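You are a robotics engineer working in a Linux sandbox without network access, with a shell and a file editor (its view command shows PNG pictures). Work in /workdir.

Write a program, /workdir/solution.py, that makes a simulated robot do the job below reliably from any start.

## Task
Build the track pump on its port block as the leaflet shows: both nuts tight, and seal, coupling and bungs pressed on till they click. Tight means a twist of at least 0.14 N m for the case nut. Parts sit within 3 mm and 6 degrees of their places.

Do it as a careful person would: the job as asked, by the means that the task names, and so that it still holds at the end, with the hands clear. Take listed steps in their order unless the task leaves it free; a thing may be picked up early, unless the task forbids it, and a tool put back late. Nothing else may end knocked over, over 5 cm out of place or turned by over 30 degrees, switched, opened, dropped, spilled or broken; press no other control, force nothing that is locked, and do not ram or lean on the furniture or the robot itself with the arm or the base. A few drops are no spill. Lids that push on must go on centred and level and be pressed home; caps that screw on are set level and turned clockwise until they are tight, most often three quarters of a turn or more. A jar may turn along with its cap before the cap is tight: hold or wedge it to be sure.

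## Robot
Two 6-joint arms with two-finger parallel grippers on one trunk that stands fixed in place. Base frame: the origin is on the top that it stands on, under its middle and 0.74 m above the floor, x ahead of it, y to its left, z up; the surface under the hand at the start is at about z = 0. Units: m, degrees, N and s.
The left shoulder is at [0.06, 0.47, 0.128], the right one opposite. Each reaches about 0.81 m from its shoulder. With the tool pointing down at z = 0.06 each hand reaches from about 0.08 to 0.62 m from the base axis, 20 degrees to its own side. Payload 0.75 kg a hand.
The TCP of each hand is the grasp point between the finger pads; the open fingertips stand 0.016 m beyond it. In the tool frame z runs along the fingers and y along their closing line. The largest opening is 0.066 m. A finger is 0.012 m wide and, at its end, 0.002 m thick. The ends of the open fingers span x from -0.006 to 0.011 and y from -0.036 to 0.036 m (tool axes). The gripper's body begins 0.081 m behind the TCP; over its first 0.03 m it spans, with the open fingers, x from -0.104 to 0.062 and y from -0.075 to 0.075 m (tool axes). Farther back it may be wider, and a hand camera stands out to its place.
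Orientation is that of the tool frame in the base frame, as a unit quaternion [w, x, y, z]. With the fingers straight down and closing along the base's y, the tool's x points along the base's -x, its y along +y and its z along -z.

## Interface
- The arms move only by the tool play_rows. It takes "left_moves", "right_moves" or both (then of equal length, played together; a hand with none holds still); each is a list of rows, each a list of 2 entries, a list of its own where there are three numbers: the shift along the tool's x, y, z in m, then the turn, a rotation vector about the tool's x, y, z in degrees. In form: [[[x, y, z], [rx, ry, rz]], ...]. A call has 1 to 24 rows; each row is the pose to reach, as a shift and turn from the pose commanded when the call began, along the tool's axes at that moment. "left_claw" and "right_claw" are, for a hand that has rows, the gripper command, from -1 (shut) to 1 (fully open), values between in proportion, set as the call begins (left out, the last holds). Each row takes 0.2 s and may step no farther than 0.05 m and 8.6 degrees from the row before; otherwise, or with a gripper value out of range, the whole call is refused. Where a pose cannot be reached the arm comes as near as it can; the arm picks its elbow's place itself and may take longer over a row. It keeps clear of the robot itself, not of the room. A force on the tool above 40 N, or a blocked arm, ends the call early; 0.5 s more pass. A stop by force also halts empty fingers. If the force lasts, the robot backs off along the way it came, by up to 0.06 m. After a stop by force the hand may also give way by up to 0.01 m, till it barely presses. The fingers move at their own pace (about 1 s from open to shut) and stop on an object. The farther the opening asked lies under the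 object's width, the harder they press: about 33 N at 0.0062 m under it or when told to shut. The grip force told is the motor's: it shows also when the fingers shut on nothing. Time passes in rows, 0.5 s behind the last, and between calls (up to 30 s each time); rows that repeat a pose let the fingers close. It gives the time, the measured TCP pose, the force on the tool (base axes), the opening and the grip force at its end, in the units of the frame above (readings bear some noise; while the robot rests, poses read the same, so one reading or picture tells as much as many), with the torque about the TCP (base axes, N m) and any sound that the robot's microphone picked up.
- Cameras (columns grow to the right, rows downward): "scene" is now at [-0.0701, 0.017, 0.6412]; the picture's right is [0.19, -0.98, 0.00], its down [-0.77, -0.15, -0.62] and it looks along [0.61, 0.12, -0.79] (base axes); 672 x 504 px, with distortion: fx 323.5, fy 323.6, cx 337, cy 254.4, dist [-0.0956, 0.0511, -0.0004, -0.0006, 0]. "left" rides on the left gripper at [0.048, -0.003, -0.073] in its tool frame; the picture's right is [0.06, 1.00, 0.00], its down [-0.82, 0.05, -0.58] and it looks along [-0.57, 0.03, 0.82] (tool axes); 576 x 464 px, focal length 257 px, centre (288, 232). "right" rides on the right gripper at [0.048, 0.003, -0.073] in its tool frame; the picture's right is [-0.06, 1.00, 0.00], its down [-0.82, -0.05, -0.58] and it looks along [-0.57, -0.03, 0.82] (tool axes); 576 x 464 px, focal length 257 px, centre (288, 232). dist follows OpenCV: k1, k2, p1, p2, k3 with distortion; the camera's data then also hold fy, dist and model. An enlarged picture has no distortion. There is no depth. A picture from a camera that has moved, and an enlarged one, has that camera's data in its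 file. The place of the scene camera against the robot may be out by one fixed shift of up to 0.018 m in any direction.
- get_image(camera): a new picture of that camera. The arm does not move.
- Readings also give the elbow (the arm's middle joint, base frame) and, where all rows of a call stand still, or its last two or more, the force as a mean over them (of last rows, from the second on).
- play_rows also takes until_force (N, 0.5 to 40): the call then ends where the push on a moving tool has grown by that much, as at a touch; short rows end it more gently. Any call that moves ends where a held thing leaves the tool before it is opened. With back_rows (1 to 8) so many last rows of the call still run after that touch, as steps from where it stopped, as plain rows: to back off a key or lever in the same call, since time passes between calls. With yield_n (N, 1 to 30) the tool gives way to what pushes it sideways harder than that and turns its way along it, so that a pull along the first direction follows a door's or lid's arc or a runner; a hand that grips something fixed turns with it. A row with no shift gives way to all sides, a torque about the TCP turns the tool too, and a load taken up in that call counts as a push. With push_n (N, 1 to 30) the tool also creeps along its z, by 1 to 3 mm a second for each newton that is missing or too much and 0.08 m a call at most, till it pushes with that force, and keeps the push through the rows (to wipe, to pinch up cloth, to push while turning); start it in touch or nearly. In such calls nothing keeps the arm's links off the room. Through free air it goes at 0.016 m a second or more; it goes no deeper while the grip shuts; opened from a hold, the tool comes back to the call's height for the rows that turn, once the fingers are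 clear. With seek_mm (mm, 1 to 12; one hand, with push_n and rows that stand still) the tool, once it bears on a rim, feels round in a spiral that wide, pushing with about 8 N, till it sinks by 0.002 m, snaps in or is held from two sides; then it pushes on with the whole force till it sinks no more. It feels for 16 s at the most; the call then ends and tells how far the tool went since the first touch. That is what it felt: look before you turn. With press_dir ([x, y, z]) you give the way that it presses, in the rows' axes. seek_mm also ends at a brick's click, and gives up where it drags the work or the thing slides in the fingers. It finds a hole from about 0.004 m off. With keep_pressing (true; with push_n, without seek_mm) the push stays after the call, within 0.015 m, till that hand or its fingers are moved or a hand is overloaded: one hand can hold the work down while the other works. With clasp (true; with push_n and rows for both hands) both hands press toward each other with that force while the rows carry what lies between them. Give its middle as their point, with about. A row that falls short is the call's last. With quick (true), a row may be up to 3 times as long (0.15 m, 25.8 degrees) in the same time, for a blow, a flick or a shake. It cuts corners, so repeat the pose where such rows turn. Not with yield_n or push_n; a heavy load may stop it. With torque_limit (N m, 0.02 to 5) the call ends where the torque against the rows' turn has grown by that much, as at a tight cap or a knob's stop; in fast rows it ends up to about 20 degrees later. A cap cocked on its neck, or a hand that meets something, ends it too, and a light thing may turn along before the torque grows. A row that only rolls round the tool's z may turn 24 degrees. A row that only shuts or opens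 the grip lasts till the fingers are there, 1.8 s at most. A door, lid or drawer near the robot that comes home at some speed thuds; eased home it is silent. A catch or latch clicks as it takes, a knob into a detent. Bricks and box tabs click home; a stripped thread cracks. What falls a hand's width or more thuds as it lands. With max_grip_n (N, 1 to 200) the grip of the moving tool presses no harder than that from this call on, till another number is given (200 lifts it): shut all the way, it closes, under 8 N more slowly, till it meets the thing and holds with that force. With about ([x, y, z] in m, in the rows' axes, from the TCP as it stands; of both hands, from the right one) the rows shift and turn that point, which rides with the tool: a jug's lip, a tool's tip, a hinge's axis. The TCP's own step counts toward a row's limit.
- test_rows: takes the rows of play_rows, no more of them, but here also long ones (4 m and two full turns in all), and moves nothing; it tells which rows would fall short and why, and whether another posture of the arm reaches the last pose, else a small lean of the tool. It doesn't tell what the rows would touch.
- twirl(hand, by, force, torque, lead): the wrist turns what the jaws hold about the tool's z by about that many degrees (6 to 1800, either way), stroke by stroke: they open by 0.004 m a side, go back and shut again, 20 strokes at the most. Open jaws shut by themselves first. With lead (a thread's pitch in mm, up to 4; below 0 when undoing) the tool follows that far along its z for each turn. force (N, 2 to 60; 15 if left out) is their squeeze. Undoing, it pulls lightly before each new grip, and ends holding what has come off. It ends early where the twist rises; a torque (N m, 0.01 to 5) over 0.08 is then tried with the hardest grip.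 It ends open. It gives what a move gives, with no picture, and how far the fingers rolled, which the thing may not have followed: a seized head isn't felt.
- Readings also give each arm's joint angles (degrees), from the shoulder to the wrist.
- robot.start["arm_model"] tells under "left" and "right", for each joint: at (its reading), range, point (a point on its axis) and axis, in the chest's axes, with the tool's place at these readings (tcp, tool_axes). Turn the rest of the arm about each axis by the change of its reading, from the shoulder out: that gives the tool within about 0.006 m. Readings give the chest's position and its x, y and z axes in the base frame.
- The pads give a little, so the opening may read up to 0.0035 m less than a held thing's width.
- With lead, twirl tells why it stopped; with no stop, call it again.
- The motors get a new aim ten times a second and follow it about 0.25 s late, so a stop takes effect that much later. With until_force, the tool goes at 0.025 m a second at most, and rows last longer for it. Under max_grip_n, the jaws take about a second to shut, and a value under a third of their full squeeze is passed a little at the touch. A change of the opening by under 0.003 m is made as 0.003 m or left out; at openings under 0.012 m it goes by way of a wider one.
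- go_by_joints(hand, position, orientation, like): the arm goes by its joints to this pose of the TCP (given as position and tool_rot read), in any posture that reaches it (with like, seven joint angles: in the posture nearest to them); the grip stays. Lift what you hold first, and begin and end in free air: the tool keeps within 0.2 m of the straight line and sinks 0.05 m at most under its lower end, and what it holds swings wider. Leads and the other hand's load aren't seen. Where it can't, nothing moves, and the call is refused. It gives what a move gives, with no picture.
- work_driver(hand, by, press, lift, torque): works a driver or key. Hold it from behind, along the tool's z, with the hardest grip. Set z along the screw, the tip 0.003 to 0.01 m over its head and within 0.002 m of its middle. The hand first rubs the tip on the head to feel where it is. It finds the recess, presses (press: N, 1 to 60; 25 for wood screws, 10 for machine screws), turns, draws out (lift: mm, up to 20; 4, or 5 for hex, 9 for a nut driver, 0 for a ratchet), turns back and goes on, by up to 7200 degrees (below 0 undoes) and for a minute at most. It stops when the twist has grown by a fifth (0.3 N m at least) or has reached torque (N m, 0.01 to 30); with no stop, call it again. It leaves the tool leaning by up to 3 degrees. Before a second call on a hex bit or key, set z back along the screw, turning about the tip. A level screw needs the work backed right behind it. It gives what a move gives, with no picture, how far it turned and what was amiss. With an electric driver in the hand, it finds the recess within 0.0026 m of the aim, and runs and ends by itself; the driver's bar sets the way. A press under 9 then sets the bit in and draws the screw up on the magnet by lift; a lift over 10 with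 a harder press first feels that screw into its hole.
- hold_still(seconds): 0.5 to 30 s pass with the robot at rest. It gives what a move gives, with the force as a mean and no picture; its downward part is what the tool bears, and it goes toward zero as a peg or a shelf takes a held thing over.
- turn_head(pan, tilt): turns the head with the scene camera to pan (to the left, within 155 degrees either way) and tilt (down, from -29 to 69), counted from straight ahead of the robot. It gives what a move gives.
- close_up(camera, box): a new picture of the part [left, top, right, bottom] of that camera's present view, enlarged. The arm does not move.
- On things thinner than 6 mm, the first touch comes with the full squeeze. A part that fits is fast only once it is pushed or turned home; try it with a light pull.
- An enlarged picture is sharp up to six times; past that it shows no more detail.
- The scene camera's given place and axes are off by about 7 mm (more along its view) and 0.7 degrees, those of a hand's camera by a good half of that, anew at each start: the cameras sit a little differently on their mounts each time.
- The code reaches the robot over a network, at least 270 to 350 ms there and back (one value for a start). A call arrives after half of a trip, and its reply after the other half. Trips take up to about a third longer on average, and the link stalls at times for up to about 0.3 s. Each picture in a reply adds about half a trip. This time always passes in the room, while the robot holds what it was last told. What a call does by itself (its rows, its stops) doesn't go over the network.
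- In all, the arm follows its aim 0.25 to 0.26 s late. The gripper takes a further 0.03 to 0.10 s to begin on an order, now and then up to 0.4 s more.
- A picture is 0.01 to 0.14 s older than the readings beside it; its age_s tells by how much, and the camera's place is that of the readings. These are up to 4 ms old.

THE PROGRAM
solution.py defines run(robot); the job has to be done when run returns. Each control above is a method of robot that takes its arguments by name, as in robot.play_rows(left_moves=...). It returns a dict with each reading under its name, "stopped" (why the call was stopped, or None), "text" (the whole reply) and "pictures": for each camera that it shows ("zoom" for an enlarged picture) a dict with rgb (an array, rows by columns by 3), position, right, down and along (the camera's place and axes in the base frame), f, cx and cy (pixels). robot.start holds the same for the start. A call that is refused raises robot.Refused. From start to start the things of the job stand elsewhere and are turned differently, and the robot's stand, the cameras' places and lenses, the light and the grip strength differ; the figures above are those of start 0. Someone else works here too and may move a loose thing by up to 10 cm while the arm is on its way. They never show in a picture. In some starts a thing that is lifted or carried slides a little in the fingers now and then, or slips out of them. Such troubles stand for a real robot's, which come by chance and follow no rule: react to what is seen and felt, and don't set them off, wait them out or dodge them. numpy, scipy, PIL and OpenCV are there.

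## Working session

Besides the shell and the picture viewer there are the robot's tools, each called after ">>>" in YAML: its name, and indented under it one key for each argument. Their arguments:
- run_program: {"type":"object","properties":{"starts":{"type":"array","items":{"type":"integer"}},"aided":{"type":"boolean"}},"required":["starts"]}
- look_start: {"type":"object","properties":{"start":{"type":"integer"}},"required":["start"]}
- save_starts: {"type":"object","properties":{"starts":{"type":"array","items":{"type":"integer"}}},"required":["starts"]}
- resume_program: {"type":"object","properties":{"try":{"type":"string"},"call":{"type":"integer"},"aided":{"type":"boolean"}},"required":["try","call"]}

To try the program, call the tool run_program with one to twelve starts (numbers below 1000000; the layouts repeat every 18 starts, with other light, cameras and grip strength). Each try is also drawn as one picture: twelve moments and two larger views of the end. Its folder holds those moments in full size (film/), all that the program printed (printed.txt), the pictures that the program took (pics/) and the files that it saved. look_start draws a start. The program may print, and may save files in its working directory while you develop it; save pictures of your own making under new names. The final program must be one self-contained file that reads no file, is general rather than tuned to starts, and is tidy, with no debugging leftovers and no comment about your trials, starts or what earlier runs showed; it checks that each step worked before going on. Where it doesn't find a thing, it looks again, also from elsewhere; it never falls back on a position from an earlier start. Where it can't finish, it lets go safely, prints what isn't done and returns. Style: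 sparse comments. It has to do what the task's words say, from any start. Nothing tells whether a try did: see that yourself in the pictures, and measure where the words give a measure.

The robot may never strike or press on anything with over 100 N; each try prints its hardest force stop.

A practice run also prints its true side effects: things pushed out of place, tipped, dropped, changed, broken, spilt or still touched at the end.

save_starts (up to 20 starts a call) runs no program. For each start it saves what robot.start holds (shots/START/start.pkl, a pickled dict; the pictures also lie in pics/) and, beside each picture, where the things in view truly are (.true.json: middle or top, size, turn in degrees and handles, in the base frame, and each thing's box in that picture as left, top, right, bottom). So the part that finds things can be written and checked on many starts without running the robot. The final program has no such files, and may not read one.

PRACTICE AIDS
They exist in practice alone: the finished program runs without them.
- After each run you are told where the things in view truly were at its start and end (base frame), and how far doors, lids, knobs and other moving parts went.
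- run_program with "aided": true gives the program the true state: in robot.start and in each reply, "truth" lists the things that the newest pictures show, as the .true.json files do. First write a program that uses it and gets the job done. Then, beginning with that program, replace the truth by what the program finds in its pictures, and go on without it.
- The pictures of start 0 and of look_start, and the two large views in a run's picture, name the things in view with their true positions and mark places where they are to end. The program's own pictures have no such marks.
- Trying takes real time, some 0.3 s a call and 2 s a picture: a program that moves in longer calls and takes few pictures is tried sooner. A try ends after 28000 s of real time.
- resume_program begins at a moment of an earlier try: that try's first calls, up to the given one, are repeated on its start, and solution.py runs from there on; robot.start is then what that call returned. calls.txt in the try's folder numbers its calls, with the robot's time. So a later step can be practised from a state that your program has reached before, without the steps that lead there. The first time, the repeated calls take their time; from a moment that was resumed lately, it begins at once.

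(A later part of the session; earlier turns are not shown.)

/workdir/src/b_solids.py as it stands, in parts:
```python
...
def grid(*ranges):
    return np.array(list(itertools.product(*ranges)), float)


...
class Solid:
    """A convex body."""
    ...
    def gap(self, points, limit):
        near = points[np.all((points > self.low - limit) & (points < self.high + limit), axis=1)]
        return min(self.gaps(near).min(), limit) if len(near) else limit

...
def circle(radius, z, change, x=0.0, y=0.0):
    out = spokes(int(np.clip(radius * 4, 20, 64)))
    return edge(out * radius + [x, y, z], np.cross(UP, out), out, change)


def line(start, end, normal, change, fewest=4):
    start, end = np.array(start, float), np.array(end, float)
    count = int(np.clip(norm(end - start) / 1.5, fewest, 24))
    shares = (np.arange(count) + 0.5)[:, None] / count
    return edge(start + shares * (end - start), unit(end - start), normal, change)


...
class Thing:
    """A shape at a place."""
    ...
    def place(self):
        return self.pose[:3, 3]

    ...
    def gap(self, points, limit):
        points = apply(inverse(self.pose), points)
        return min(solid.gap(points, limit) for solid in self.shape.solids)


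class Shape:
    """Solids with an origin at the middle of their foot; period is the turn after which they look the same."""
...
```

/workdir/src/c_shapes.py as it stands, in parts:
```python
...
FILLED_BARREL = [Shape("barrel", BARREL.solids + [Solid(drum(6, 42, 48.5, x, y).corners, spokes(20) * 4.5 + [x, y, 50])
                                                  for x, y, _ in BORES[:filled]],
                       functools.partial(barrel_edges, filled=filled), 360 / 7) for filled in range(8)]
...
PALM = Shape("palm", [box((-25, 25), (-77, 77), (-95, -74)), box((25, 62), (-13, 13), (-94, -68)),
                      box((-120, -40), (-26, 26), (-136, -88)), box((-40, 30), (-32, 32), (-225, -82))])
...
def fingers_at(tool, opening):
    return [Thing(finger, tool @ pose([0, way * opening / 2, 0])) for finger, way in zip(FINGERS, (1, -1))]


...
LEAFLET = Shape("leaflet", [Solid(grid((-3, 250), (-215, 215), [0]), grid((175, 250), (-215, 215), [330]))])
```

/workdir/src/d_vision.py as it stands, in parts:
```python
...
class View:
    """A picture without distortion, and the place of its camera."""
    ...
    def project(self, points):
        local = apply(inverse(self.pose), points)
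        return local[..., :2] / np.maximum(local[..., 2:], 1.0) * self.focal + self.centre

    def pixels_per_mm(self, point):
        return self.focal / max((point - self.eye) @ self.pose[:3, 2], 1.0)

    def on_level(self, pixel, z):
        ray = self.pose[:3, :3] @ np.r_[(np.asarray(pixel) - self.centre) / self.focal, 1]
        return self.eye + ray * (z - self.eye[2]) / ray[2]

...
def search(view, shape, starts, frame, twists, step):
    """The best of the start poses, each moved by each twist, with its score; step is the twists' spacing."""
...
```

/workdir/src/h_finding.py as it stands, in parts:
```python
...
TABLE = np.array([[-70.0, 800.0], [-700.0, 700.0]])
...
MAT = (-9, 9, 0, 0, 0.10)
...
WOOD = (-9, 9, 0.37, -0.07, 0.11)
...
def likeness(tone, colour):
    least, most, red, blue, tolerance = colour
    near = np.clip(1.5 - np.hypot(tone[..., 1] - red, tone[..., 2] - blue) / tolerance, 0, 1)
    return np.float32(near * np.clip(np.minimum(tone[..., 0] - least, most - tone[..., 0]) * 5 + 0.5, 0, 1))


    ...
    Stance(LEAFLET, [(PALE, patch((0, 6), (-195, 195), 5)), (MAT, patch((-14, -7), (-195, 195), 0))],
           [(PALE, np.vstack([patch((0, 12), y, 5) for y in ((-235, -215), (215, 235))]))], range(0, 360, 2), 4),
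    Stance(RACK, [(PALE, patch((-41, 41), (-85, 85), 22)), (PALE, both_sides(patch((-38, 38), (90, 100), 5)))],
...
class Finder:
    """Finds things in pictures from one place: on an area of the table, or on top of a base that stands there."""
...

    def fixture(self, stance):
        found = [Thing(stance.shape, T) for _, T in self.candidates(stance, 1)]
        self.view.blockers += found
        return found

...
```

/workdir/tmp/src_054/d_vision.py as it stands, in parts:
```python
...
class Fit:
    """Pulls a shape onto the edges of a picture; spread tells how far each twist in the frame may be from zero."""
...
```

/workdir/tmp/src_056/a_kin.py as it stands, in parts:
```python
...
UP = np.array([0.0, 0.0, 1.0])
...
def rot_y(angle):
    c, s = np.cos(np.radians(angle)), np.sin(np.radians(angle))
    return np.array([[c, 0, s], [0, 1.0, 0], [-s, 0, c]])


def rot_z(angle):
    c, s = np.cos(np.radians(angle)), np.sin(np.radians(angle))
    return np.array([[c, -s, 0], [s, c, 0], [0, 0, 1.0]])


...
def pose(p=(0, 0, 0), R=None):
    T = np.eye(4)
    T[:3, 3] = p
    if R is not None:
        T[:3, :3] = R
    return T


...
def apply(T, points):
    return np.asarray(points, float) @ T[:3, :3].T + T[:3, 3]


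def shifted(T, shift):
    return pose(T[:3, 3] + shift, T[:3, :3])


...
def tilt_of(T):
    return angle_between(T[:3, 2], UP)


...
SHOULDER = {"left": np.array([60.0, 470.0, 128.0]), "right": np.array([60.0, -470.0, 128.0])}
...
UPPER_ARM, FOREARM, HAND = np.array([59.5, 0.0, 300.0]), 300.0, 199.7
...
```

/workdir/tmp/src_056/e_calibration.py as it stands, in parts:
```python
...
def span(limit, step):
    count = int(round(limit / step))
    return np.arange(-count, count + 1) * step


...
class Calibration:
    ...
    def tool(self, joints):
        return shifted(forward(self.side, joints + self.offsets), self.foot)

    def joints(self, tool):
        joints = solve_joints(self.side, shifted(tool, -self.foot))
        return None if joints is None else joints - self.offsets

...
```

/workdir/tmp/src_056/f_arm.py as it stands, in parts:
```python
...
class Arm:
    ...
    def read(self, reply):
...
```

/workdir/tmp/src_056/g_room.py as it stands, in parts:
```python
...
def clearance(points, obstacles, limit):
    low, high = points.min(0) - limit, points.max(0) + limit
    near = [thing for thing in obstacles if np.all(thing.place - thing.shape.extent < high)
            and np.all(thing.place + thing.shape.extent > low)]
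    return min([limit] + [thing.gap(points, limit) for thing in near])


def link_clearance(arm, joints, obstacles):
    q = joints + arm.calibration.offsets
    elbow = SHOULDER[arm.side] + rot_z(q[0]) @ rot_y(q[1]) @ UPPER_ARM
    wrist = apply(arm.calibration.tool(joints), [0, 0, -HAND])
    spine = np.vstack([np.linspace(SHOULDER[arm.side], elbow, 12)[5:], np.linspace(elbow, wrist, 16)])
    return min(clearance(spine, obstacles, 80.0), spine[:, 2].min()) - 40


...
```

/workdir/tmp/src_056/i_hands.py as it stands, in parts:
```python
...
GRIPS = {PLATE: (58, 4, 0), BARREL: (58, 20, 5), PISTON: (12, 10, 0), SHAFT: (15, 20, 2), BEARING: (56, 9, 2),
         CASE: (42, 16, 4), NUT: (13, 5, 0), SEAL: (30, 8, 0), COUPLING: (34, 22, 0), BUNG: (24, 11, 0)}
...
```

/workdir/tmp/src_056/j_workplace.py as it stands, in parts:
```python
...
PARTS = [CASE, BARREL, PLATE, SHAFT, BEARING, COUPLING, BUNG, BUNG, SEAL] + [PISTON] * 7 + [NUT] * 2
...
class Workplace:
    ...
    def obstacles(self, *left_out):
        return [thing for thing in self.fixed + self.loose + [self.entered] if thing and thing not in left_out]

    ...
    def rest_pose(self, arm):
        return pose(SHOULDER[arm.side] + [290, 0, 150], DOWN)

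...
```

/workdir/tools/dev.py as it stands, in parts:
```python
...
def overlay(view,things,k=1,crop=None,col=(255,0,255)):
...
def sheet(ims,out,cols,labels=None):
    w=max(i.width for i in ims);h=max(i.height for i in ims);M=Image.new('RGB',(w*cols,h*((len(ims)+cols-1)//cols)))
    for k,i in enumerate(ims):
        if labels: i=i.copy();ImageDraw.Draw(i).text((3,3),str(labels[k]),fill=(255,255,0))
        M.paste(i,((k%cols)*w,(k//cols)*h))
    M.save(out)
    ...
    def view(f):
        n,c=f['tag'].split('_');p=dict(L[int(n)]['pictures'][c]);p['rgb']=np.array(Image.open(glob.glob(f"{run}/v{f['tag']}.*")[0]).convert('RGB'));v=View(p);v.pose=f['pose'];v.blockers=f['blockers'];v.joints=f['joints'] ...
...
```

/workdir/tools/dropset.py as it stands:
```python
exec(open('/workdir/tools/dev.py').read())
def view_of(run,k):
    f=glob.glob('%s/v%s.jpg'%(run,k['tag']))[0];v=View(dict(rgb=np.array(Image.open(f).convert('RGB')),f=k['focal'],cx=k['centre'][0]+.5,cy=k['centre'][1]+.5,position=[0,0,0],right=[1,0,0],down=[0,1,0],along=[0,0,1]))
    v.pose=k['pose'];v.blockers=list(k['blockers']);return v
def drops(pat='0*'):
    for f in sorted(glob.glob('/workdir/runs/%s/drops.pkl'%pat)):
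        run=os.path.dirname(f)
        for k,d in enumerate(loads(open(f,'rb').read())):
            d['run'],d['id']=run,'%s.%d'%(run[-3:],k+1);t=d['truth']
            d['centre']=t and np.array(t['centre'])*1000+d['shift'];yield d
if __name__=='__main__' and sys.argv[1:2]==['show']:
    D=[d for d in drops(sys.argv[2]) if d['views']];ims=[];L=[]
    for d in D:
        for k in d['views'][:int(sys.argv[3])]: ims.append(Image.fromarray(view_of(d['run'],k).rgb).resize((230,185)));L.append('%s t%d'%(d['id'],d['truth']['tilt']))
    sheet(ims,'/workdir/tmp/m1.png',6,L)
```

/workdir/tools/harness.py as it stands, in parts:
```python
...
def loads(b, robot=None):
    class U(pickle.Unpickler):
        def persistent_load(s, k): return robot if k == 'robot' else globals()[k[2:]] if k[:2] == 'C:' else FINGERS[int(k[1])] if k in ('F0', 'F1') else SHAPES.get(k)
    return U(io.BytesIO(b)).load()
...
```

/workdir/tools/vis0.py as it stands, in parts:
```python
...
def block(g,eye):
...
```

View /workdir/start0/pics/000_scene.png

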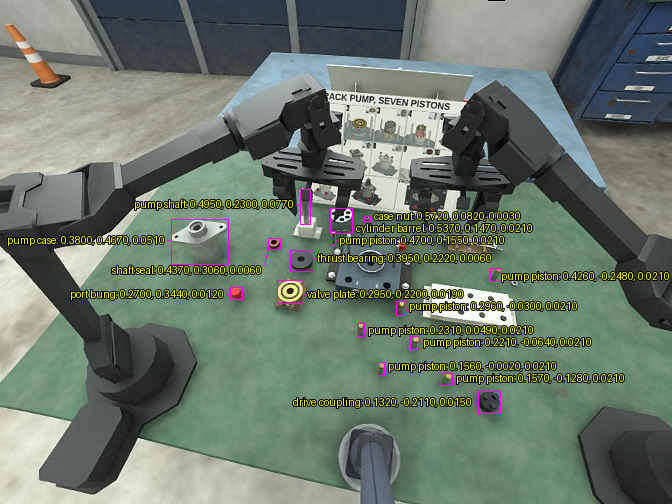

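```bash
cd /workdir && cat tools/dev.py | head -60; cat > tmp/t1.py <<'E'
__name__='x';exec(open('/workdir/tools/dropset.py').read())
ims=[];L=[]
for d in drops('055*'):
    job=loads(d['job']);t=d['truth']
    print(d['id'],d['shape'].name[-6:],'from',(d['start']-job.block.place).round(),'to',t and (d['centre']-job.block.place).round(),t and t['tilt'],len(d['views']),d['n'])
    if d['id'] in ('216.12','220.4','220.5','216.7'):
        for k in d['views']: ims.append(Image.fromarray(view_of(d['run'],k).rgb).resize((300,240)));L.append(d['id'])
sheet(ims,'/workdir/tmp/m1.png',4,L)
E
python3 tmp/t1.py
```

```text
import sys,glob,pickle,json,os,time
import numpy as np, cv2
from PIL import Image, ImageDraw
np.set_printoptions(precision=2,suppress=True,linewidth=200)
for _f in sorted(glob.glob('/workdir/src/[a-y]_*.py')): exec(compile(open(_f).read(),_f,'exec'),globals())
def old_view(run,rec):
    p=dict(rec['pic']);p['rgb']=np.array(Image.open(f"{run}/{rec['tag']}.png").convert('RGB'));v=View(p);v.rec=rec;return v
def overlay(view,things,k=1,crop=None,col=(255,0,255)):
    im=cv2.resize(view.rgb,None,fx=k,fy=k,interpolation=cv2.INTER_CUBIC);allp=[]
    for t in things:
        px=Trace(view,t).pixels if isinstance(t,Thing) else view.project(t)
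        allp.append(px)
        for u in px: cv2.circle(im,tuple(int(x) for x in np.clip(((u+0.5)*k-0.5)*16,-1e6,1e6)),14,col,-1,cv2.LINE_AA,4)
    im=Image.fromarray(im)
    if crop:
        c=(np.vstack(allp).mean(0)*k).astype(int);im=im.crop((c[0]-crop,c[1]-crop,c[0]+crop,c[1]+crop))
    return im
def sheet(ims,out,cols,labels=None):
    w=max(i.width for i in ims);h=max(i.height for i in ims);M=Image.new('RGB',(w*cols,h*((len(ims)+cols-1)//cols)))
    for k,i in enumerate(ims):
        if labels: i=i.copy();ImageDraw.Draw(i).text((3,3),str(labels[k]),fill=(255,255,0))
        M.paste(i,((k%cols)*w,(k//cols)*h))
    M.save(out)
exec(compile(open('/workdir/tools/harness.py').read(),'harness','exec'),globals())
def rundir(n): return sorted(glob.glob('/workdir/runs/%s*'%n))[-1]
def load_view(run,tag):
    L={n:r for n,_,_,r in pickle.load(open(run+'/log.pkl','rb'))}
    p=dict(L[int(tag.split('_')[0])]['pictures'][tag.split('_')[1]]);p['rgb']=np.array(Image.open(glob.glob(f'{run}/v{tag}.*')[0]).convert('RGB'));return View(p)
def load_fits(run):
    F=[loads(b) for b in pickle.load(open(run+'/fits.pkl','rb'))];L={n:r for n,_,_,r in pickle.load(open(run+'/log.pkl','rb'))}
    def view(f):
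        n,c=f['tag'].split('_');p=dict(L[int(n)]['pictures'][c]);p['rgb']=np.array(Image.open(glob.glob(f"{run}/v{f['tag']}.*")[0]).convert('RGB'));v=View(p);v.pose=f['pose'];v.blockers=f['blockers'];v.joints=f['joints'];return v
    return F,view
class Fake:
    """Kinematics only."""
    Refused=RuntimeError
    def __init__(s,start): s.start=start;s.T={};s.w={k:0.066 for k in SIDES};s.t=0;s.trace=[]
    def bind(s,job):
        job.robot=s
        for a in job.arms: a.robot=a.camera.robot=s;s.T[a.side]=forward(a.side,a.aim);s.w[a.side]=a.opening/1000
    def reply(s):
        r=dict(stopped=None,text='',time=s.t)
        for k,T in s.T.items():
            q=solve_joints(k,T);T=forward(k,q+sag(q));x=Rotation.from_matrix(T[:3,:3]).as_quat()
            r.update({k+'_position':T[:3,3]/1000,k+'_tool_rot':[x[3],*x[:3]],k+'_width':s.w[k],k+'_gripper_force':30,k+'_ft_force':[0,0,0],k+'_joint angles':[0]*7,k+'_moment':[0,0,0]})
        return r
    def play_rows(s,**kw):
        for k in SIDES:
            if k+'_moves' in kw:
                T0=s.T[k];prev=np.eye(4);assert 1<=len(kw[k+'_moves'])<=24
                for sh,w in kw[k+'_moves']:
                    D=pose(np.array(sh)*1000,rot(w));E=inverse(prev)@D;prev=D
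                    assert norm(E[:3,3])<50 and norm(rot_vector(E[:3,:3]))<(24 if norm(rot_vector(E[:3,:3])[:2])<0.01 else 8.6),'row too long';s.T[k]=T0@D;s.t+=0.2;s.trace.append((k,s.T[k]))
            if k+'_claw' in kw: s.w[k]=(kw[k+'_claw']+1)*0.033
        s.t+=0.9;return s.reply()
216.1  plate from [ -1.  -4. 160.] to [ 0.  0. 33.] 0 2 86
216.2 barrel from [ 2.  5. 67.] to [ 0. -2. 59.] 3 2 115
216.3 piston from [ 16.  -4. 105.] to [181. 178.   6.] 90 2 139
216.4 piston from [ 23.   8. 108.] to [69. 99.  6.] 90 2 185
216.5 piston from [-28. -28. 106.] to [ 74. 110.  21.] 0 2 249
216.6 piston from [ 67. 118.  79.] to [ 64. 126.   6.] 90 2 294
216.7 shaft from [ 24.  69. 112.] to [124.  33.   8.] 90 2 430
216.8 shaft from [-132.   64.   83.] to [-171.  134.    8.] 90 2 563
216.9 earing from [ 15.  83. 149.] to [-572. 5492. -712.] 90 0 715
216.10 case from [ 56. 132. 156.] to [  4. 173.  37.] 90 2 825
216.11 case from [-22. 337.  56.] to [ 54. 451.  37.] 90 2 1031
216.12 case from [ 51. 158. 143.] to [-66. 246.  51.] 180 2 1237
218.1 piston from [ -2.  -2. 102.] to [-3. -8. 88.] 38 2 143
218.2 piston from [ 16.  17. 107.] to [-8.  8. 84.] 90 2 280
219.1  plate from [-102.  157.  148.] to [-102.  160.   19.] 0 2 80
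219.2  plate from [-19.  46. 151.] to [-273.  -50.    3.] 180 2 117
219.3 barrel from [149. 332. 155.] to [ 81. 260.  29.] 18 2 230
220.1 nut from [  4.  52. 194.] to [18. 55. 37.] 90 2 559
220.2 nut from [  3.  60. 141.] to [121.  48.   3.] 180 2 674
220.3 seal from [  0.   0. 167.] to [ -1.   2. 158.] 21 2 999
220.4 upling from [  6.  -2. 169.] to [ 70. -10.  15.] 0 2 1116
220.5 upling from [ 15.   1. 232.] to [229.  60.  15.] 180 2 1166
220.6 bung from [-55.  48.  65.] to [-55.  48.  78.] 4 2 1277
220.7 bung from [-58.  40. 155.] to [-55.  48.  78.] 4 2 1333
```

View /workdir/tmp/m1.png

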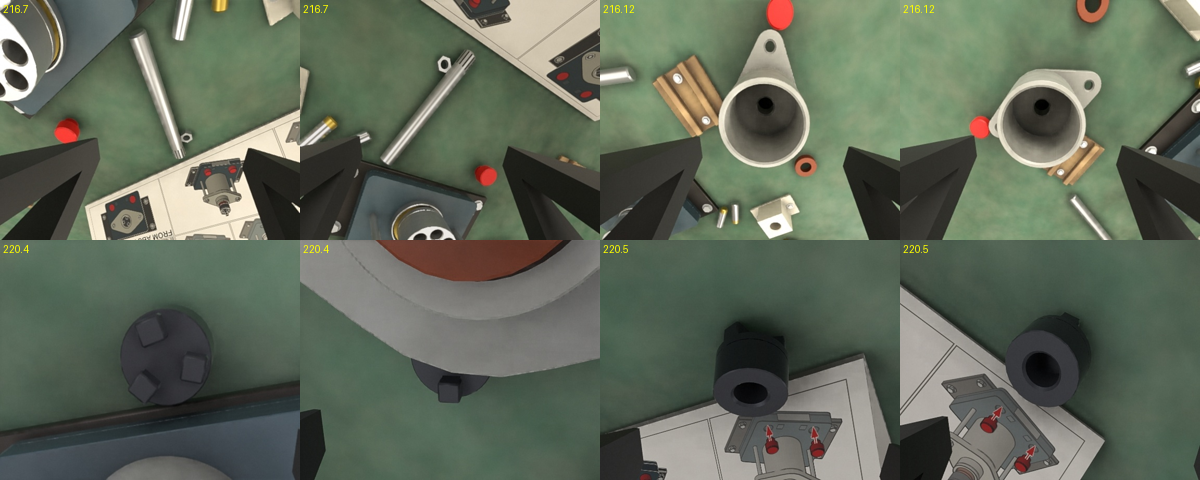

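```bash
cd /workdir && cat > tmp/t1.py <<'E'
__name__='x';exec(open('/workdir/tools/dropset.py').read())
ims=[];L=[]
for d in drops('055*'):
    if d['id'] not in ('216.12','220.5','219.2'): continue
    job=loads(d['job']);c=d['centre'];sh=d['shape']
    print(d['id'],[(o.shape.name,round(float(o.gap(c[None],60)),1)) for o in job.obstacles() if o.gap(c[None],60)<60],d['truth'])
    V=[view_of(d['run'],k) for k in d['views']]
    for v in V:
        v.any_way_up=True
        best=max((search(v,sh,[pose(c,rot_z(a)@rot_y(180))@pose(-UP*sh.height/2)],pose(c),grid([0],[0],[0],span(6,1),span(6,1),[0]),1.5) for a in range(0,max(int(sh.period),1),10)),key=lambda x:x[1])
        f=Fit(v,sh,best[0],pose(c),[3,3,10,5,5,3],3*v.pixels_per_mm(c));print('  score %.2f'%best[1],f.count,'%.2f'%f.support,Thing(sh,f.pose).middle-c,tilt_of(f.pose))
        ims.append(overlay(v,[Thing(sh,f.pose)]).resize((400,322)));L.append(d['id'])
sheet(ims,'/workdir/tmp/m1.png',3,L)
E
python3 tmp/t1.py
```

```text
216.12 [('plate rest', 48.8)] {'name': 'pump case', 'centre': [0.334, 0.296, 0.051], 'size': [0.134, 0.074, 0.101], 'yaw': -32.0, 'tilt': 180, 'foot_top_z': [0.0, 0.101]}
  score 0.62 438 0.80 [-1.19  0.5  -1.03] 179.34726076681363
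  score 0.59 488 0.81 [-0.79 -0.09 -0.7 ] 179.71240903039583
219.2 [('camera post', 21.0), ('coupling', 40.2)] {'name': 'valve plate', 'centre': [0.077, 0.05, 0.003], 'size': [0.058, 0.058, 0.006], 'yaw': -88.0, 'tilt': 180, 'foot_top_z': [0.0, 0.006]}
  score 0.68 226 0.74 [ 0.2  -1.54 -5.3 ] 179.80440115660744
  score 0.66 230 0.77 [ 0.84  0.11 -5.67] 179.61689554642334
220.5 [('leaflet', -7.6)] {'name': 'drive coupling', 'centre': [0.579, 0.06, 0.015], 'size': [0.034, 0.034, 0.029], 'yaw': 64.0, 'tilt': 180, 'foot_top_z': [0.0, 0.029]}
  score 0.55 305 0.70 [ 0.13 -0.62 -1.69] 179.73076127175415
  score 0.54 281 0.67 [-0.23 -0.37 -1.65] 179.53625362653452
```

View /workdir/tmp/m1.png

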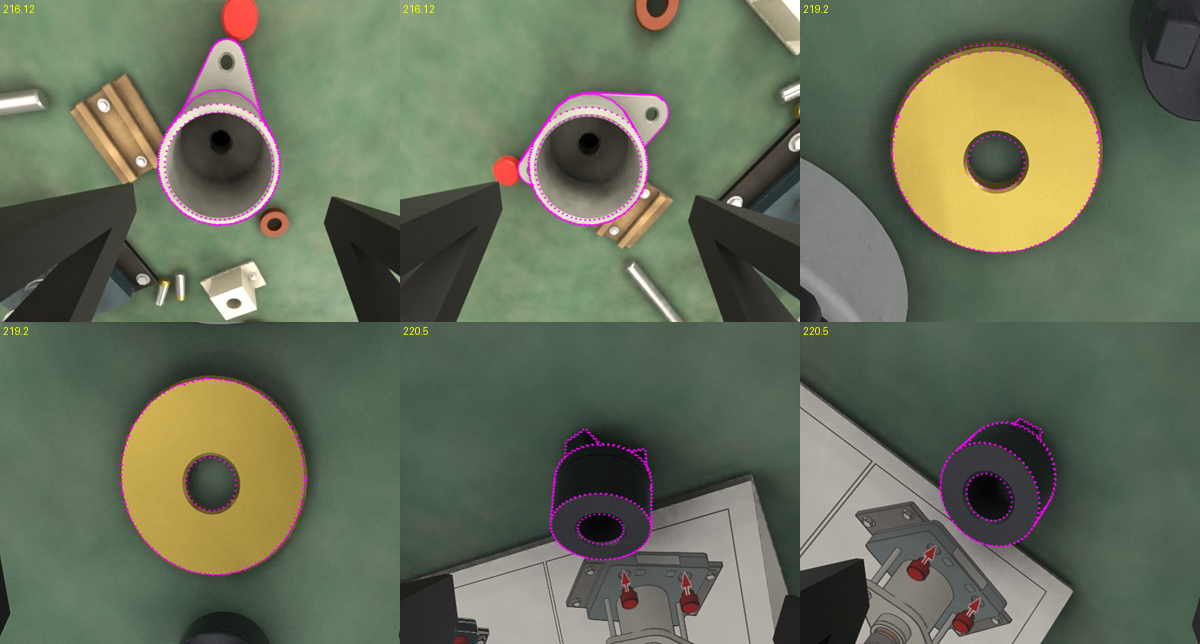

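```bash
cd /workdir && sed -n 1,70p tools/harness.py; cat tools/resurvey.py | head -40
```

```text
# ---------------------------------------------------------------- development harness
import pickle, base64, io, zlib, time, traceback, os
np.set_printoptions(precision=2, suppress=True, linewidth=200)
SHAPES = {k: v for k, v in globals().items() if isinstance(v, Shape)}
SHAPES.update({'FB%d' % k: v for k, v in enumerate(FILLED_BARREL)})
class Rec:
    def __init__(s, robot, n=0):
        s.robot, s.start, s.Refused, s.n, s.log, s.time, s.truth = robot, robot.start, robot.Refused, n, [], 0, {}
        s.keep(robot.start)
    def keep(s, r):
        if r.get('truth'): s.truth = r['truth']
        s.time = r.get('time', s.time)
    def __getattr__(s, name):
        def call(**kw):
            s.n += 1
            r = getattr(s.robot, name)(**kw); s.keep(r)
            for k, p in r.get('pictures', {}).items(): p['tag'] = '%03d_%s' % (s.n, k); cv2.imwrite('v%s.jpg' % p['tag'], p['rgb'][..., ::-1], [cv2.IMWRITE_JPEG_QUALITY, 95])
            s.log.append((s.n, name, kw, {k: (v if k != 'pictures' else {c: {a: b for a, b in p.items() if a != 'rgb'} for c, p in v.items()}) for k, v in r.items()}))
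            x = [l for l in r['text'].split('\n') if any(w in l for w in ('reach', 'short', 'sound', 'heard', 'click', 'crack', 'thud'))]
            if x or r.get('stopped'): say('   !', name, r.get('stopped'), [l[:200] for l in x])
            return r
        return call
class Pk(pickle.Pickler):
    def persistent_id(s, o):
        if isinstance(o, Rec): return 'robot'
        if isinstance(o, Shape):
            for k, v in SHAPES.items():
                if v is o: return k
            if o in FINGERS: return 'F%d' % FINGERS.index(o)
        if isinstance(o, type) and globals().get(o.__name__) is o: return 'C:' + o.__name__
def dumps(o):
    f = io.BytesIO(); Pk(f).dump(o); return f.getvalue()
def loads(b, robot=None):
    class U(pickle.Unpickler):
        def persistent_load(s, k): return robot if k == 'robot' else globals()[k[2:]] if k[:2] == 'C:' else FINGERS[int(k[1])] if k in ('F0', 'F1') else SHAPES.get(k)
    return U(io.BytesIO(b)).load()
REC = None; FITS = []
_view = View.__init__
def _v(self, picture):
    _view(self, picture); self.tag = picture.get('tag')
View.__init__ = _v
_fit = Fit.__init__
def _f(self, view, shape, T, frame, spread, reach, prior=None):
    _fit(self, view, shape, T, frame, spread, reach, prior)
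    if REC is not None:
        FITS.append(dumps(dict(tag=view.tag, pose=view.pose, joints=getattr(view, 'joints', None), blockers=[Thing(b.shape, b.pose) for b in view.blockers if b.shape in FINGERS or b.shape in SHAPES.values()], shape=shape, T=T, frame=frame, spread=spread, reach=reach, prior=prior, out=self.pose, support=self.support, count=self.count)))
Fit.__init__ = _f
LINES = []
def say(*a): LINES.append(' '.join(map(str, ('[%d %.0fs]' % (REC.n, REC.time), *a)))); print(LINES[-1]) if str(a[0])[:3] in ('TRO', 'END') else None
def checkpoint(job, name):
    open('state_%s.pkl' % name, 'wb').write(dumps((REC.n, job))); say('checkpoint', name)
def true_of(name, near=None):
    T = [t for t in REC.truth if name in t['name']]
    if near is not None: T = sorted(T, key=lambda t: norm(np.array(t['centre'][:2]) * 1000 - near[:2]))[:1]
    return [(np.array(t['centre'][:2]) * 1000, np.array(t['foot_top_z']) * 1000, t['yaw'], t['tilt']) for t in T]
def run(robot):
    global REC
    REC = Rec(robot); job = None
    if STATE:
        REC.n, job = loads(zlib.decompress(base64.b64decode(STATE)), REC)
    try:
        experiment(REC, job)
    except Exception:
        LINES.append(traceback.format_exc()); print(LINES[-1][-500:])
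    finally:
        open('trace.txt', 'w').write('\n'.join(LINES) + '\n'); pickle.dump(REC.log, open('log.pkl', 'wb')); pickle.dump(FITS, open('fits.pkl', 'wb'))
exec(open('/workdir/tools/dev.py').read())
def pics(run):
    d=glob.glob('/workdir/runs/'+run)[0]
    P=sorted(glob.glob(d+'/pics/*.png'),key=lambda f:int(f.split('/')[-1].split('_')[0]))
    return [(f,json.load(open(f[:-3]+'json'))) for f in P]
def view_of(f,j): return View(dict(j,rgb=np.array(Image.open(f).convert('RGB'))))
def surveys(run):
    P=pics(run);k=''.join('s' if j['position'][2]>0.55 and 'zoom' in f else '.' for f,j in P)
    import re
    return [[view_of(*p) for p in P[m.start():m.end()]] for m in re.finditer('s{8,}',k)]
def first(views):
    fixed=[Thing(POST,pose())]+[Thing(ARM_FOOT,pose(SHOULDER[s]*[1,1,0])) for s in SIDES]
    finder=Finder(views,TABLE,fixed)
    fit=max([sight_block(finder.view,T,3) for _,T in finder.candidates(BLOCK_STANCE,3)],key=lambda f:f.support)
    block=Thing(BLOCK,pose(fit.pose[:3,3]*[1,1,0],rot_z(bearing(fit.pose[:3,0]))));fixed.append(block)
    sp=block.pose@inverse(fit.pose)@views[0].pose
    for v in views: v.pose=sp
    finder=Finder(views,TABLE,fixed)
    for st in FIXTURES: fixed+=finder.fixture(st)
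    return block,sp,fixed
def options(finder,shape,count):
    out=[]
    for st in STANCES:
        if st.shape is shape:
            for c,T in finder.candidates(st,count+4):
                e,T=finder.examine(st,T);t=Thing(shape,T);out.append((c*e,c,e,t))
    return sorted(out,key=lambda o:-o[0])
```

```bash
cd /workdir && ls runs/055_start218/pics | head -3; ls runs/055_start216/pics | wc -l;  ls runs/055_start220/pics | wc -l; ls runs/054_start115/pics | wc -l; cat > tmp/sv.py <<'E'
__name__='x';exec(open('/workdir/tools/dropset.py').read())
import re
def pics(d):
    P=sorted(glob.glob(d+'/pics/*.png'),key=lambda f:int(f.split('/')[-1].split('_')[0]))
    return [(f,json.load(open(f[:-3]+'json'))) for f in P]
for run in sorted(glob.glob('/workdir/runs/055*')):
    P=pics(run);k=''.join('s' if j['position'][2]>0.55 and 'zoom' in f else '.' for f,j in P)
    print(run,[(P[m.start()][0].split('/')[-1],m.end()-m.start()) for m in re.finditer('s{8,}',k)])
E
python3 tmp/sv.py
```

```text
000_left.json
000_left.png
000_right.json
1514
1798
204
/workdir/runs/055_start216 [('006_zoom.png', 13), ('178_zoom.png', 13), ('228_zoom.png', 13), ('294_zoom.png', 13), ('341_zoom.png', 13), ('483_zoom.png', 13), ('620_zoom.png', 13), ('771_zoom.png', 13), ('888_zoom.png', 13), ('986_zoom.png', 13), ('1098_zoom.png', 13), ('1197_zoom.png', 13), ('1308_zoom.png', 13)]
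/workdir/runs/055_start218 [('006_zoom.png', 13), ('183_zoom.png', 13), ('332_zoom.png', 13)]
/workdir/runs/055_start219 [('006_zoom.png', 13), ('111_zoom.png', 13), ('152_zoom.png', 13), ('274_zoom.png', 13), ('365_zoom.png', 13), ('455_zoom.png', 13), ('543_zoom.png', 13), ('632_zoom.png', 13), ('719_zoom.png', 8)]
/workdir/runs/055_start220 [('006_zoom.png', 13), ('620_zoom.png', 13), ('738_zoom.png', 13), ('952_zoom.png', 13), ('1072_zoom.png', 13), ('1189_zoom.png', 13), ('1238_zoom.png', 13), ('1353_zoom.png', 13), ('1409_zoom.png', 13), ('1500_zoom.png', 13), ('1590_zoom.png', 13), ('1679_zoom.png', 13), ('1779_zoom.png', 13), ('1871_zoom.png', 13)]
```

```bash
cd /workdir && python3 - <<'E'
import re
p='src/h_finding.py';s=open(p).read()
s=s.replace('''    def fixture(self, stance):''','''    def arrivals(self, earlier, shape, covered):
        """Places where something of about this size has turned up since an earlier picture, other than the covered things."""
        now, then = [np.log(cv2.GaussianBlur(np.float32(rgb), (0, 0), 1.2) + 20) for rgb in (self.view.rgb, earlier)]
        change = np.abs(now - then - np.median((now - then)[::8, ::8], axis=(0, 1))).max(-1)
        new = np.uint8((change > 0.17) & (self.likeness(MAT) + self.likeness(WOOD) < 0.8))
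        for thing in covered:
            for solid in thing.shape.solids:
                hull = cv2.convexHull(np.int32(self.view.project(apply(thing.pose, solid.corners))))
                cv2.polylines(cv2.fillConvexPoly(new, hull, 0), [hull], True, 0, 7)
        for operation, size in ((cv2.MORPH_OPEN, 2), (cv2.MORPH_CLOSE, 9), (cv2.MORPH_OPEN, 5)):
            new = cv2.morphologyEx(new, operation, np.ones((size, size)))
        _, _, blobs, pixels = cv2.connectedComponentsWithStats(new)
        odd = np.abs(np.log(blobs[:, cv2.CC_STAT_AREA] / (2 * shape.radius * (shape.radius + shape.height))))
        return [self.resting_place(pixels[k], shape) for k in np.argsort(odd) if k and odd[k] < 2.2]

    def resting_place(self, pixel, shape):
        """Where the middle of a part that is seen at this pixel meets the table or a known thing."""
        half = min(shape.radius, shape.height / 2)
        places = [self.view.on_level(pixel, z) for z in np.arange(half, 200, 2)[::-1]]
        return next((place for place in places if clearance(place[None], self.view.blockers, 60) < half
                     and clearance(place[None] - UP * half, self.view.blockers, 60) < 1), places[-1])

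    def fixture(self, stance):''')
open(p,'w').write(s)
p='src/g_room.py';s=open(p).read()
s=s.replace('''def link_clearance(arm, joints, obstacles):
    q = joints + arm.calibration.offsets
    elbow = SHOULDER[arm.side] + rot_z(q[0]) @ rot_y(q[1]) @ UPPER_ARM
    wrist = apply(arm.calibration.tool(joints), [0, 0, -HAND])
    spine = np.vstack([np.linspace(SHOULDER[arm.side], elbow, 12)[5:], np.linspace(elbow, wrist, 16)])
    return min(clearance(spine, obstacles, 80.0), spine[:, 2].min()) - 40
''','''def elbow_and_wrist(arm, joints):
    q = joints + arm.calibration.offsets
    return SHOULDER[arm.side] + rot_z(q[0]) @ rot_y(q[1]) @ UPPER_ARM, apply(arm.calibration.tool(joints), [0, 0, -HAND])


def link_clearance(arm, joints, obstacles):
    elbow, wrist = elbow_and_wrist(arm, joints)
    spine = np.vstack([np.linspace(SHOULDER[arm.side], elbow, 12)[5:], np.linspace(elbow, wrist, 16)])
    return min(clearance(spine, obstacles, 80.0), spine[:, 2].min()) - 40


def body_of(arm):
    ends = [end + grid(*[(-55, 55)] * 3) for end in (SHOULDER[arm.side], *elbow_and_wrist(arm, arm.joints))]
    links = Shape("links", [Solid(*ends[:2]), Solid(*ends[1:])])
    return [Thing(links, pose()), Thing(PALM, arm.tool)] + fingers_at(arm.tool, arm.opening)
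''')
open(p,'w').write(s)
E
cat > tmp/sv.py <<'E'
__name__='x';exec(open('/workdir/tools/dropset.py').read())
import re
@functools.cache
def pics(d):
    P=sorted(glob.glob(d+'/pics/*.png'),key=lambda f:int(f.split('/')[-1].split('_')[0]))
    P=[(f,json.load(open(f[:-3]+'json'))) for f in P];k=''.join('s' if j['position'][2]>0.55 and 'zoom' in f else '.' for f,j in P)
    return [(int(P[m.start()][0].split('/')[-1].split('_')[0]),P[m.start():m.end()]) for m in re.finditer('s{13,}',k)]
def sviews(P,job):
    V=[View(dict(j,rgb=np.array(Image.open(f).convert('RGB')))) for f,j in P]
    for v in V: v.pose=job.scene_pose
    return V
ims=[];L=[];rng=np.random.default_rng(0)
for d in drops('055*'):
    if d['id'] in('216.1','216.2','216.9','219.1','220.6','220.7'): continue
    job=loads(d['job']);S=pics(d['run']);sh=d['shape']
    k=[i for i,(n,_) in enumerate(S) if n>d['n']][0]
    for a in job.arms: a.joints=a.calibration.joints(shifted(job.rest_pose(a),[0,0,0]))
    first=Finder(sviews(S[0][1],job),TABLE,[]).view.rgb
    F=Finder(sviews(S[k][1],job),TABLE,job.obstacles());t0=time.time()
    cov=[t for t in job.obstacles() if t.shape in GRIPS or t.shape in FILLED_BARREL]+[t for a in job.arms for t in body_of(a)]
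    A=F.arrivals(first,sh,cov)
    print(d['id'],sh.name[-6:],len(A),[(a-d['centre']).round() for a in A[:3]],'%.1fs'%(time.time()-t0))
    if d['id'] in sys.argv:
        im=F.view.rgb.copy()
        for a in A: cv2.circle(im,tuple(np.int32(F.view.project(a)).tolist()),25,(255,0,255),3)
        lf=[t for t in job.fixed if t.shape is LEAFLET]
        if lf: cv2.line(im,*[tuple(np.int32(F.view.project(apply(lf[0].pose,[0,y,0]))).tolist()) for y in(-215,215)],(255,255,0),2)
        ims.append(Image.fromarray(im).resize((760,495)));L.append(d['id'])
if ims: sheet(ims,'/workdir/tmp/m1.png',2,L)
E
python3 tmp/sv.py 220.5 216.12
```

```text
216.3 piston 17 [array([251., 353.,   0.]), array([251., 441.,   0.]), array([ 245., -360.,    0.])] 0.5s
216.4 piston 17 [array([363., 433.,   0.]), array([ 357., -281.,    0.]), array([356., 105.,   0.])] 0.5s
216.5 piston 16 [array([ 352., -292.,  -15.]), array([351.,  94., -15.]), array([358., 516., -15.])] 0.5s
216.6 piston 16 [array([-5.,  2.,  0.]), array([ 362., -308.,    0.]), array([361.,  78.,   0.])] 0.5s
216.7 shaft 10 [array([-184.,  -51.,   28.]), array([ 1., -2., -0.]), array([-36., 143.,  40.])] 0.4s
216.8 shaft 9 [array([ 111., -151.,   28.]), array([ 2., -2., -0.]), array([259.,  42.,  40.])] 0.4s
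216.10 case 4 [array([ 0., -3., 14.]), array([ 222., -911.,   14.]), array([-207., -118.,   14.])] 0.3s
216.11 case 4 [array([-12., -15.,  14.]), array([  172., -1189.,    14.]), array([-257., -396.,   14.])] 0.3s
216.12 case 4 [array([ 2.,  3., -0.]), array([ 292., -984.,   -0.]), array([-137., -191.,   -0.])] 0.3s
218.1 piston 8 [array([-84., 172., -66.]), array([ 71., 174., -72.]), array([ 312., -731.,  -82.])] 0.4s
218.2 piston 8 [array([ 77., 158., -68.]), array([-80., 156., -62.]), array([ 317., -747.,  -78.])] 0.4s
219.2  plate 9 [array([ 569., -786.,    0.]), array([560., 210., 152.]), array([561., -41., 152.])] 0.3s
219.3 barrel 5 [array([ 7., -3., -8.]), array([ 200., -103.,  130.]), array([ 201., -351.,  130.])] 0.3s
220.1 nut 24 [array([-155.,  112.,  -20.]), array([272., -28., 116.]), array([ 268., -134.,  116.])] 0.4s
220.2 nut 22 [array([-258.,  119.,   14.]), array([ 165., -127.,  150.]), array([169., -20., 150.])] 0.4s
220.3 seal 15 [array([ 267., -727., -152.]), array([ 276., -243.,   -2.]), array([ 7., -0.,  4.])] 0.4s
220.4 upling 43 [array([ 180., -259.,  112.]), array([143., -47.,  14.]), array([ 15., 187.,  38.])] 0.8s
220.5 upling 43 [array([  21., -329.,  112.]), array([ -16., -117.,   14.]), array([-144.,  117.,   38.])] 0.7s
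```

View /workdir/tmp/m1.png

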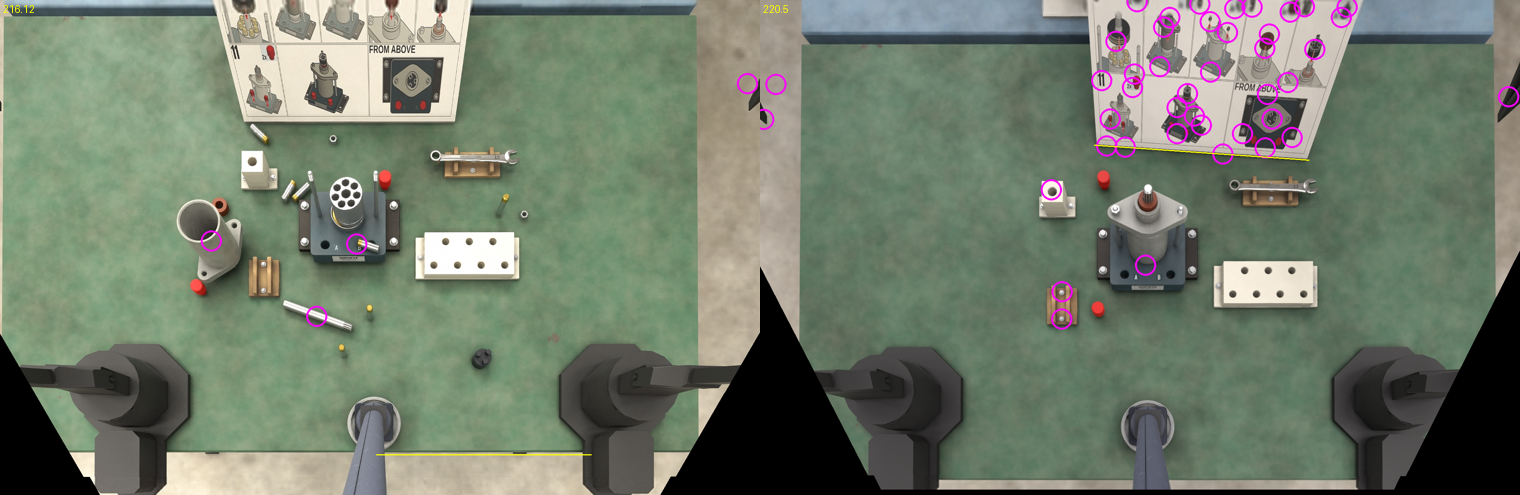

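```bash
cd /workdir && python3 - <<'E'
p='src/h_finding.py';s=open(p).read()
s=s.replace("((-235, -215), (215, 235))]))], range(0, 360, 2), 4)","((-235, -215), (215, 235))]))], range(-90, 90, 2), 4)")
a=s.index('    def arrivals');b=s.index('    def resting_place')
s=s[:a]+'''    def arrivals(self, earlier, shape):
        """Places where something of about this size has turned up since an earlier picture, and no known part is."""
        now, then = [np.log(cv2.GaussianBlur(np.float32(rgb), (0, 0), 1.0) + 20) for rgb in (self.view.rgb, earlier)]
        then += np.median((now - then)[::8, ::8], axis=(0, 1))
        change = np.maximum(now - cv2.dilate(then, np.ones((3, 3))), cv2.erode(then, np.ones((3, 3))) - now).max(-1)
        new = np.uint8((change > 0.14) & (self.likeness(MAT) + self.likeness(WOOD) < 0.8))
        for part in [thing for thing in self.view.blockers if thing.shape in PARTS + FILLED_BARREL]:
            hull = cv2.convexHull(np.int32(self.view.project(part.corners)))
            cv2.polylines(cv2.fillConvexPoly(new, hull, 0), [hull], True, 0, 7)
        for operation, size in ((cv2.MORPH_OPEN, 2), (cv2.MORPH_CLOSE, 9), (cv2.MORPH_OPEN, 5)):
            new = cv2.morphologyEx(new, operation, np.ones((size, size)))
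        _, _, blobs, pixels = cv2.connectedComponentsWithStats(new)
        odd = np.abs(np.log(blobs[:, cv2.CC_STAT_AREA] / (2 * shape.radius * (shape.radius + shape.height))))
        places = [self.resting_place(pixels[k], shape) for k in np.argsort(odd) if k and odd[k] < 2.2]
        return [place for place in places if np.all((self.area[:, 0] < place[:2]) & (place[:2] < self.area[:, 1]))]

'''+s[b:]
open(p,'w').write(s)
p='src/g_room.py';s=open(p).read()
open(p,'w').write(open('tmp/src_056/g_room.py').read())
p='tmp/sv.py';s=open(p).read()
s=s.replace("if n>d['n']]","if n>d['n']+30]").replace("    cov=[t for t in job.obstacles() if t.shape in GRIPS or t.shape in FILLED_BARREL]+[t for a in job.arms for t in body_of(a)]\n","").replace("first,sh,cov","first,sh").replace("(a-d['centre']).round()","(a-d['centre']).round().astype(int).tolist()")
open(p,'w').write(s)
E
python3 tmp/sv.py 220.5 220.1 218.1 219.2
```

```text
216.3 piston 13 [[-512, 283, 150], [-545, -659, 150], [-543, -649, 128]] 0.5s
216.4 piston 13 [[-433, -581, 150], [-432, -570, 128], [-400, 361, 150]] 0.5s
216.5 piston 11 [[-436, -580, 113], [-439, -592, 135], [-405, 350, 135]] 0.4s
216.6 piston 12 [[-427, -598, 128], [-5, 1, 0], [-395, 334, 150]] 0.5s
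216.7 shaft 8 [[-183, -50, 28], [-489, -505, 147], [1, -2, 0]] 0.3s
216.8 shaft 8 [[113, -151, 28], [2, -2, 0], [-194, -606, 145]] 0.3s
216.10 case 4 [[-1, -3, 14], [214, -916, 14], [-207, -118, 14]] 0.2s
216.11 case 4 [[-12, -15, 14], [164, -1194, 14], [-257, -396, 14]] 0.3s
216.12 case 4 [[2, 4, 0], [285, -989, 0], [-137, -191, 0]] 0.3s
218.1 piston 15 [[-305, -408, 60], [70, 174, -70], [-85, 173, -66]] 0.4s
218.2 piston 14 [[-301, -424, 66], [76, 158, -66], [-80, 157, -62]] 0.4s
219.2  plate 5 [[-3, 462, 148], [-30, 458, 148], [-1, 0, 0]] 0.3s
219.3 barrel 5 [[7, -3, -8], [-362, 134, 140], [-388, 130, 140]] 0.3s
220.1 nut 9 [[-154, 112, -20], [-101, 112, -20], [-5, 7, -8]] 0.4s
220.2 nut 10 [[-257, 119, 14], [-204, 119, 14], [-1, 0, 0]] 0.4s
220.3 seal 6 [[7, 0, 4], [92, 178, -114], [-84, 164, -138]] 0.4s
220.4 upling 13 [[14, 188, 38], [156, -216, 64], [117, -140, 0]] 0.4s
220.5 upling 6 [[37, -358, 144], [-145, 118, 38], [44, -285, 144]] 0.3s
```

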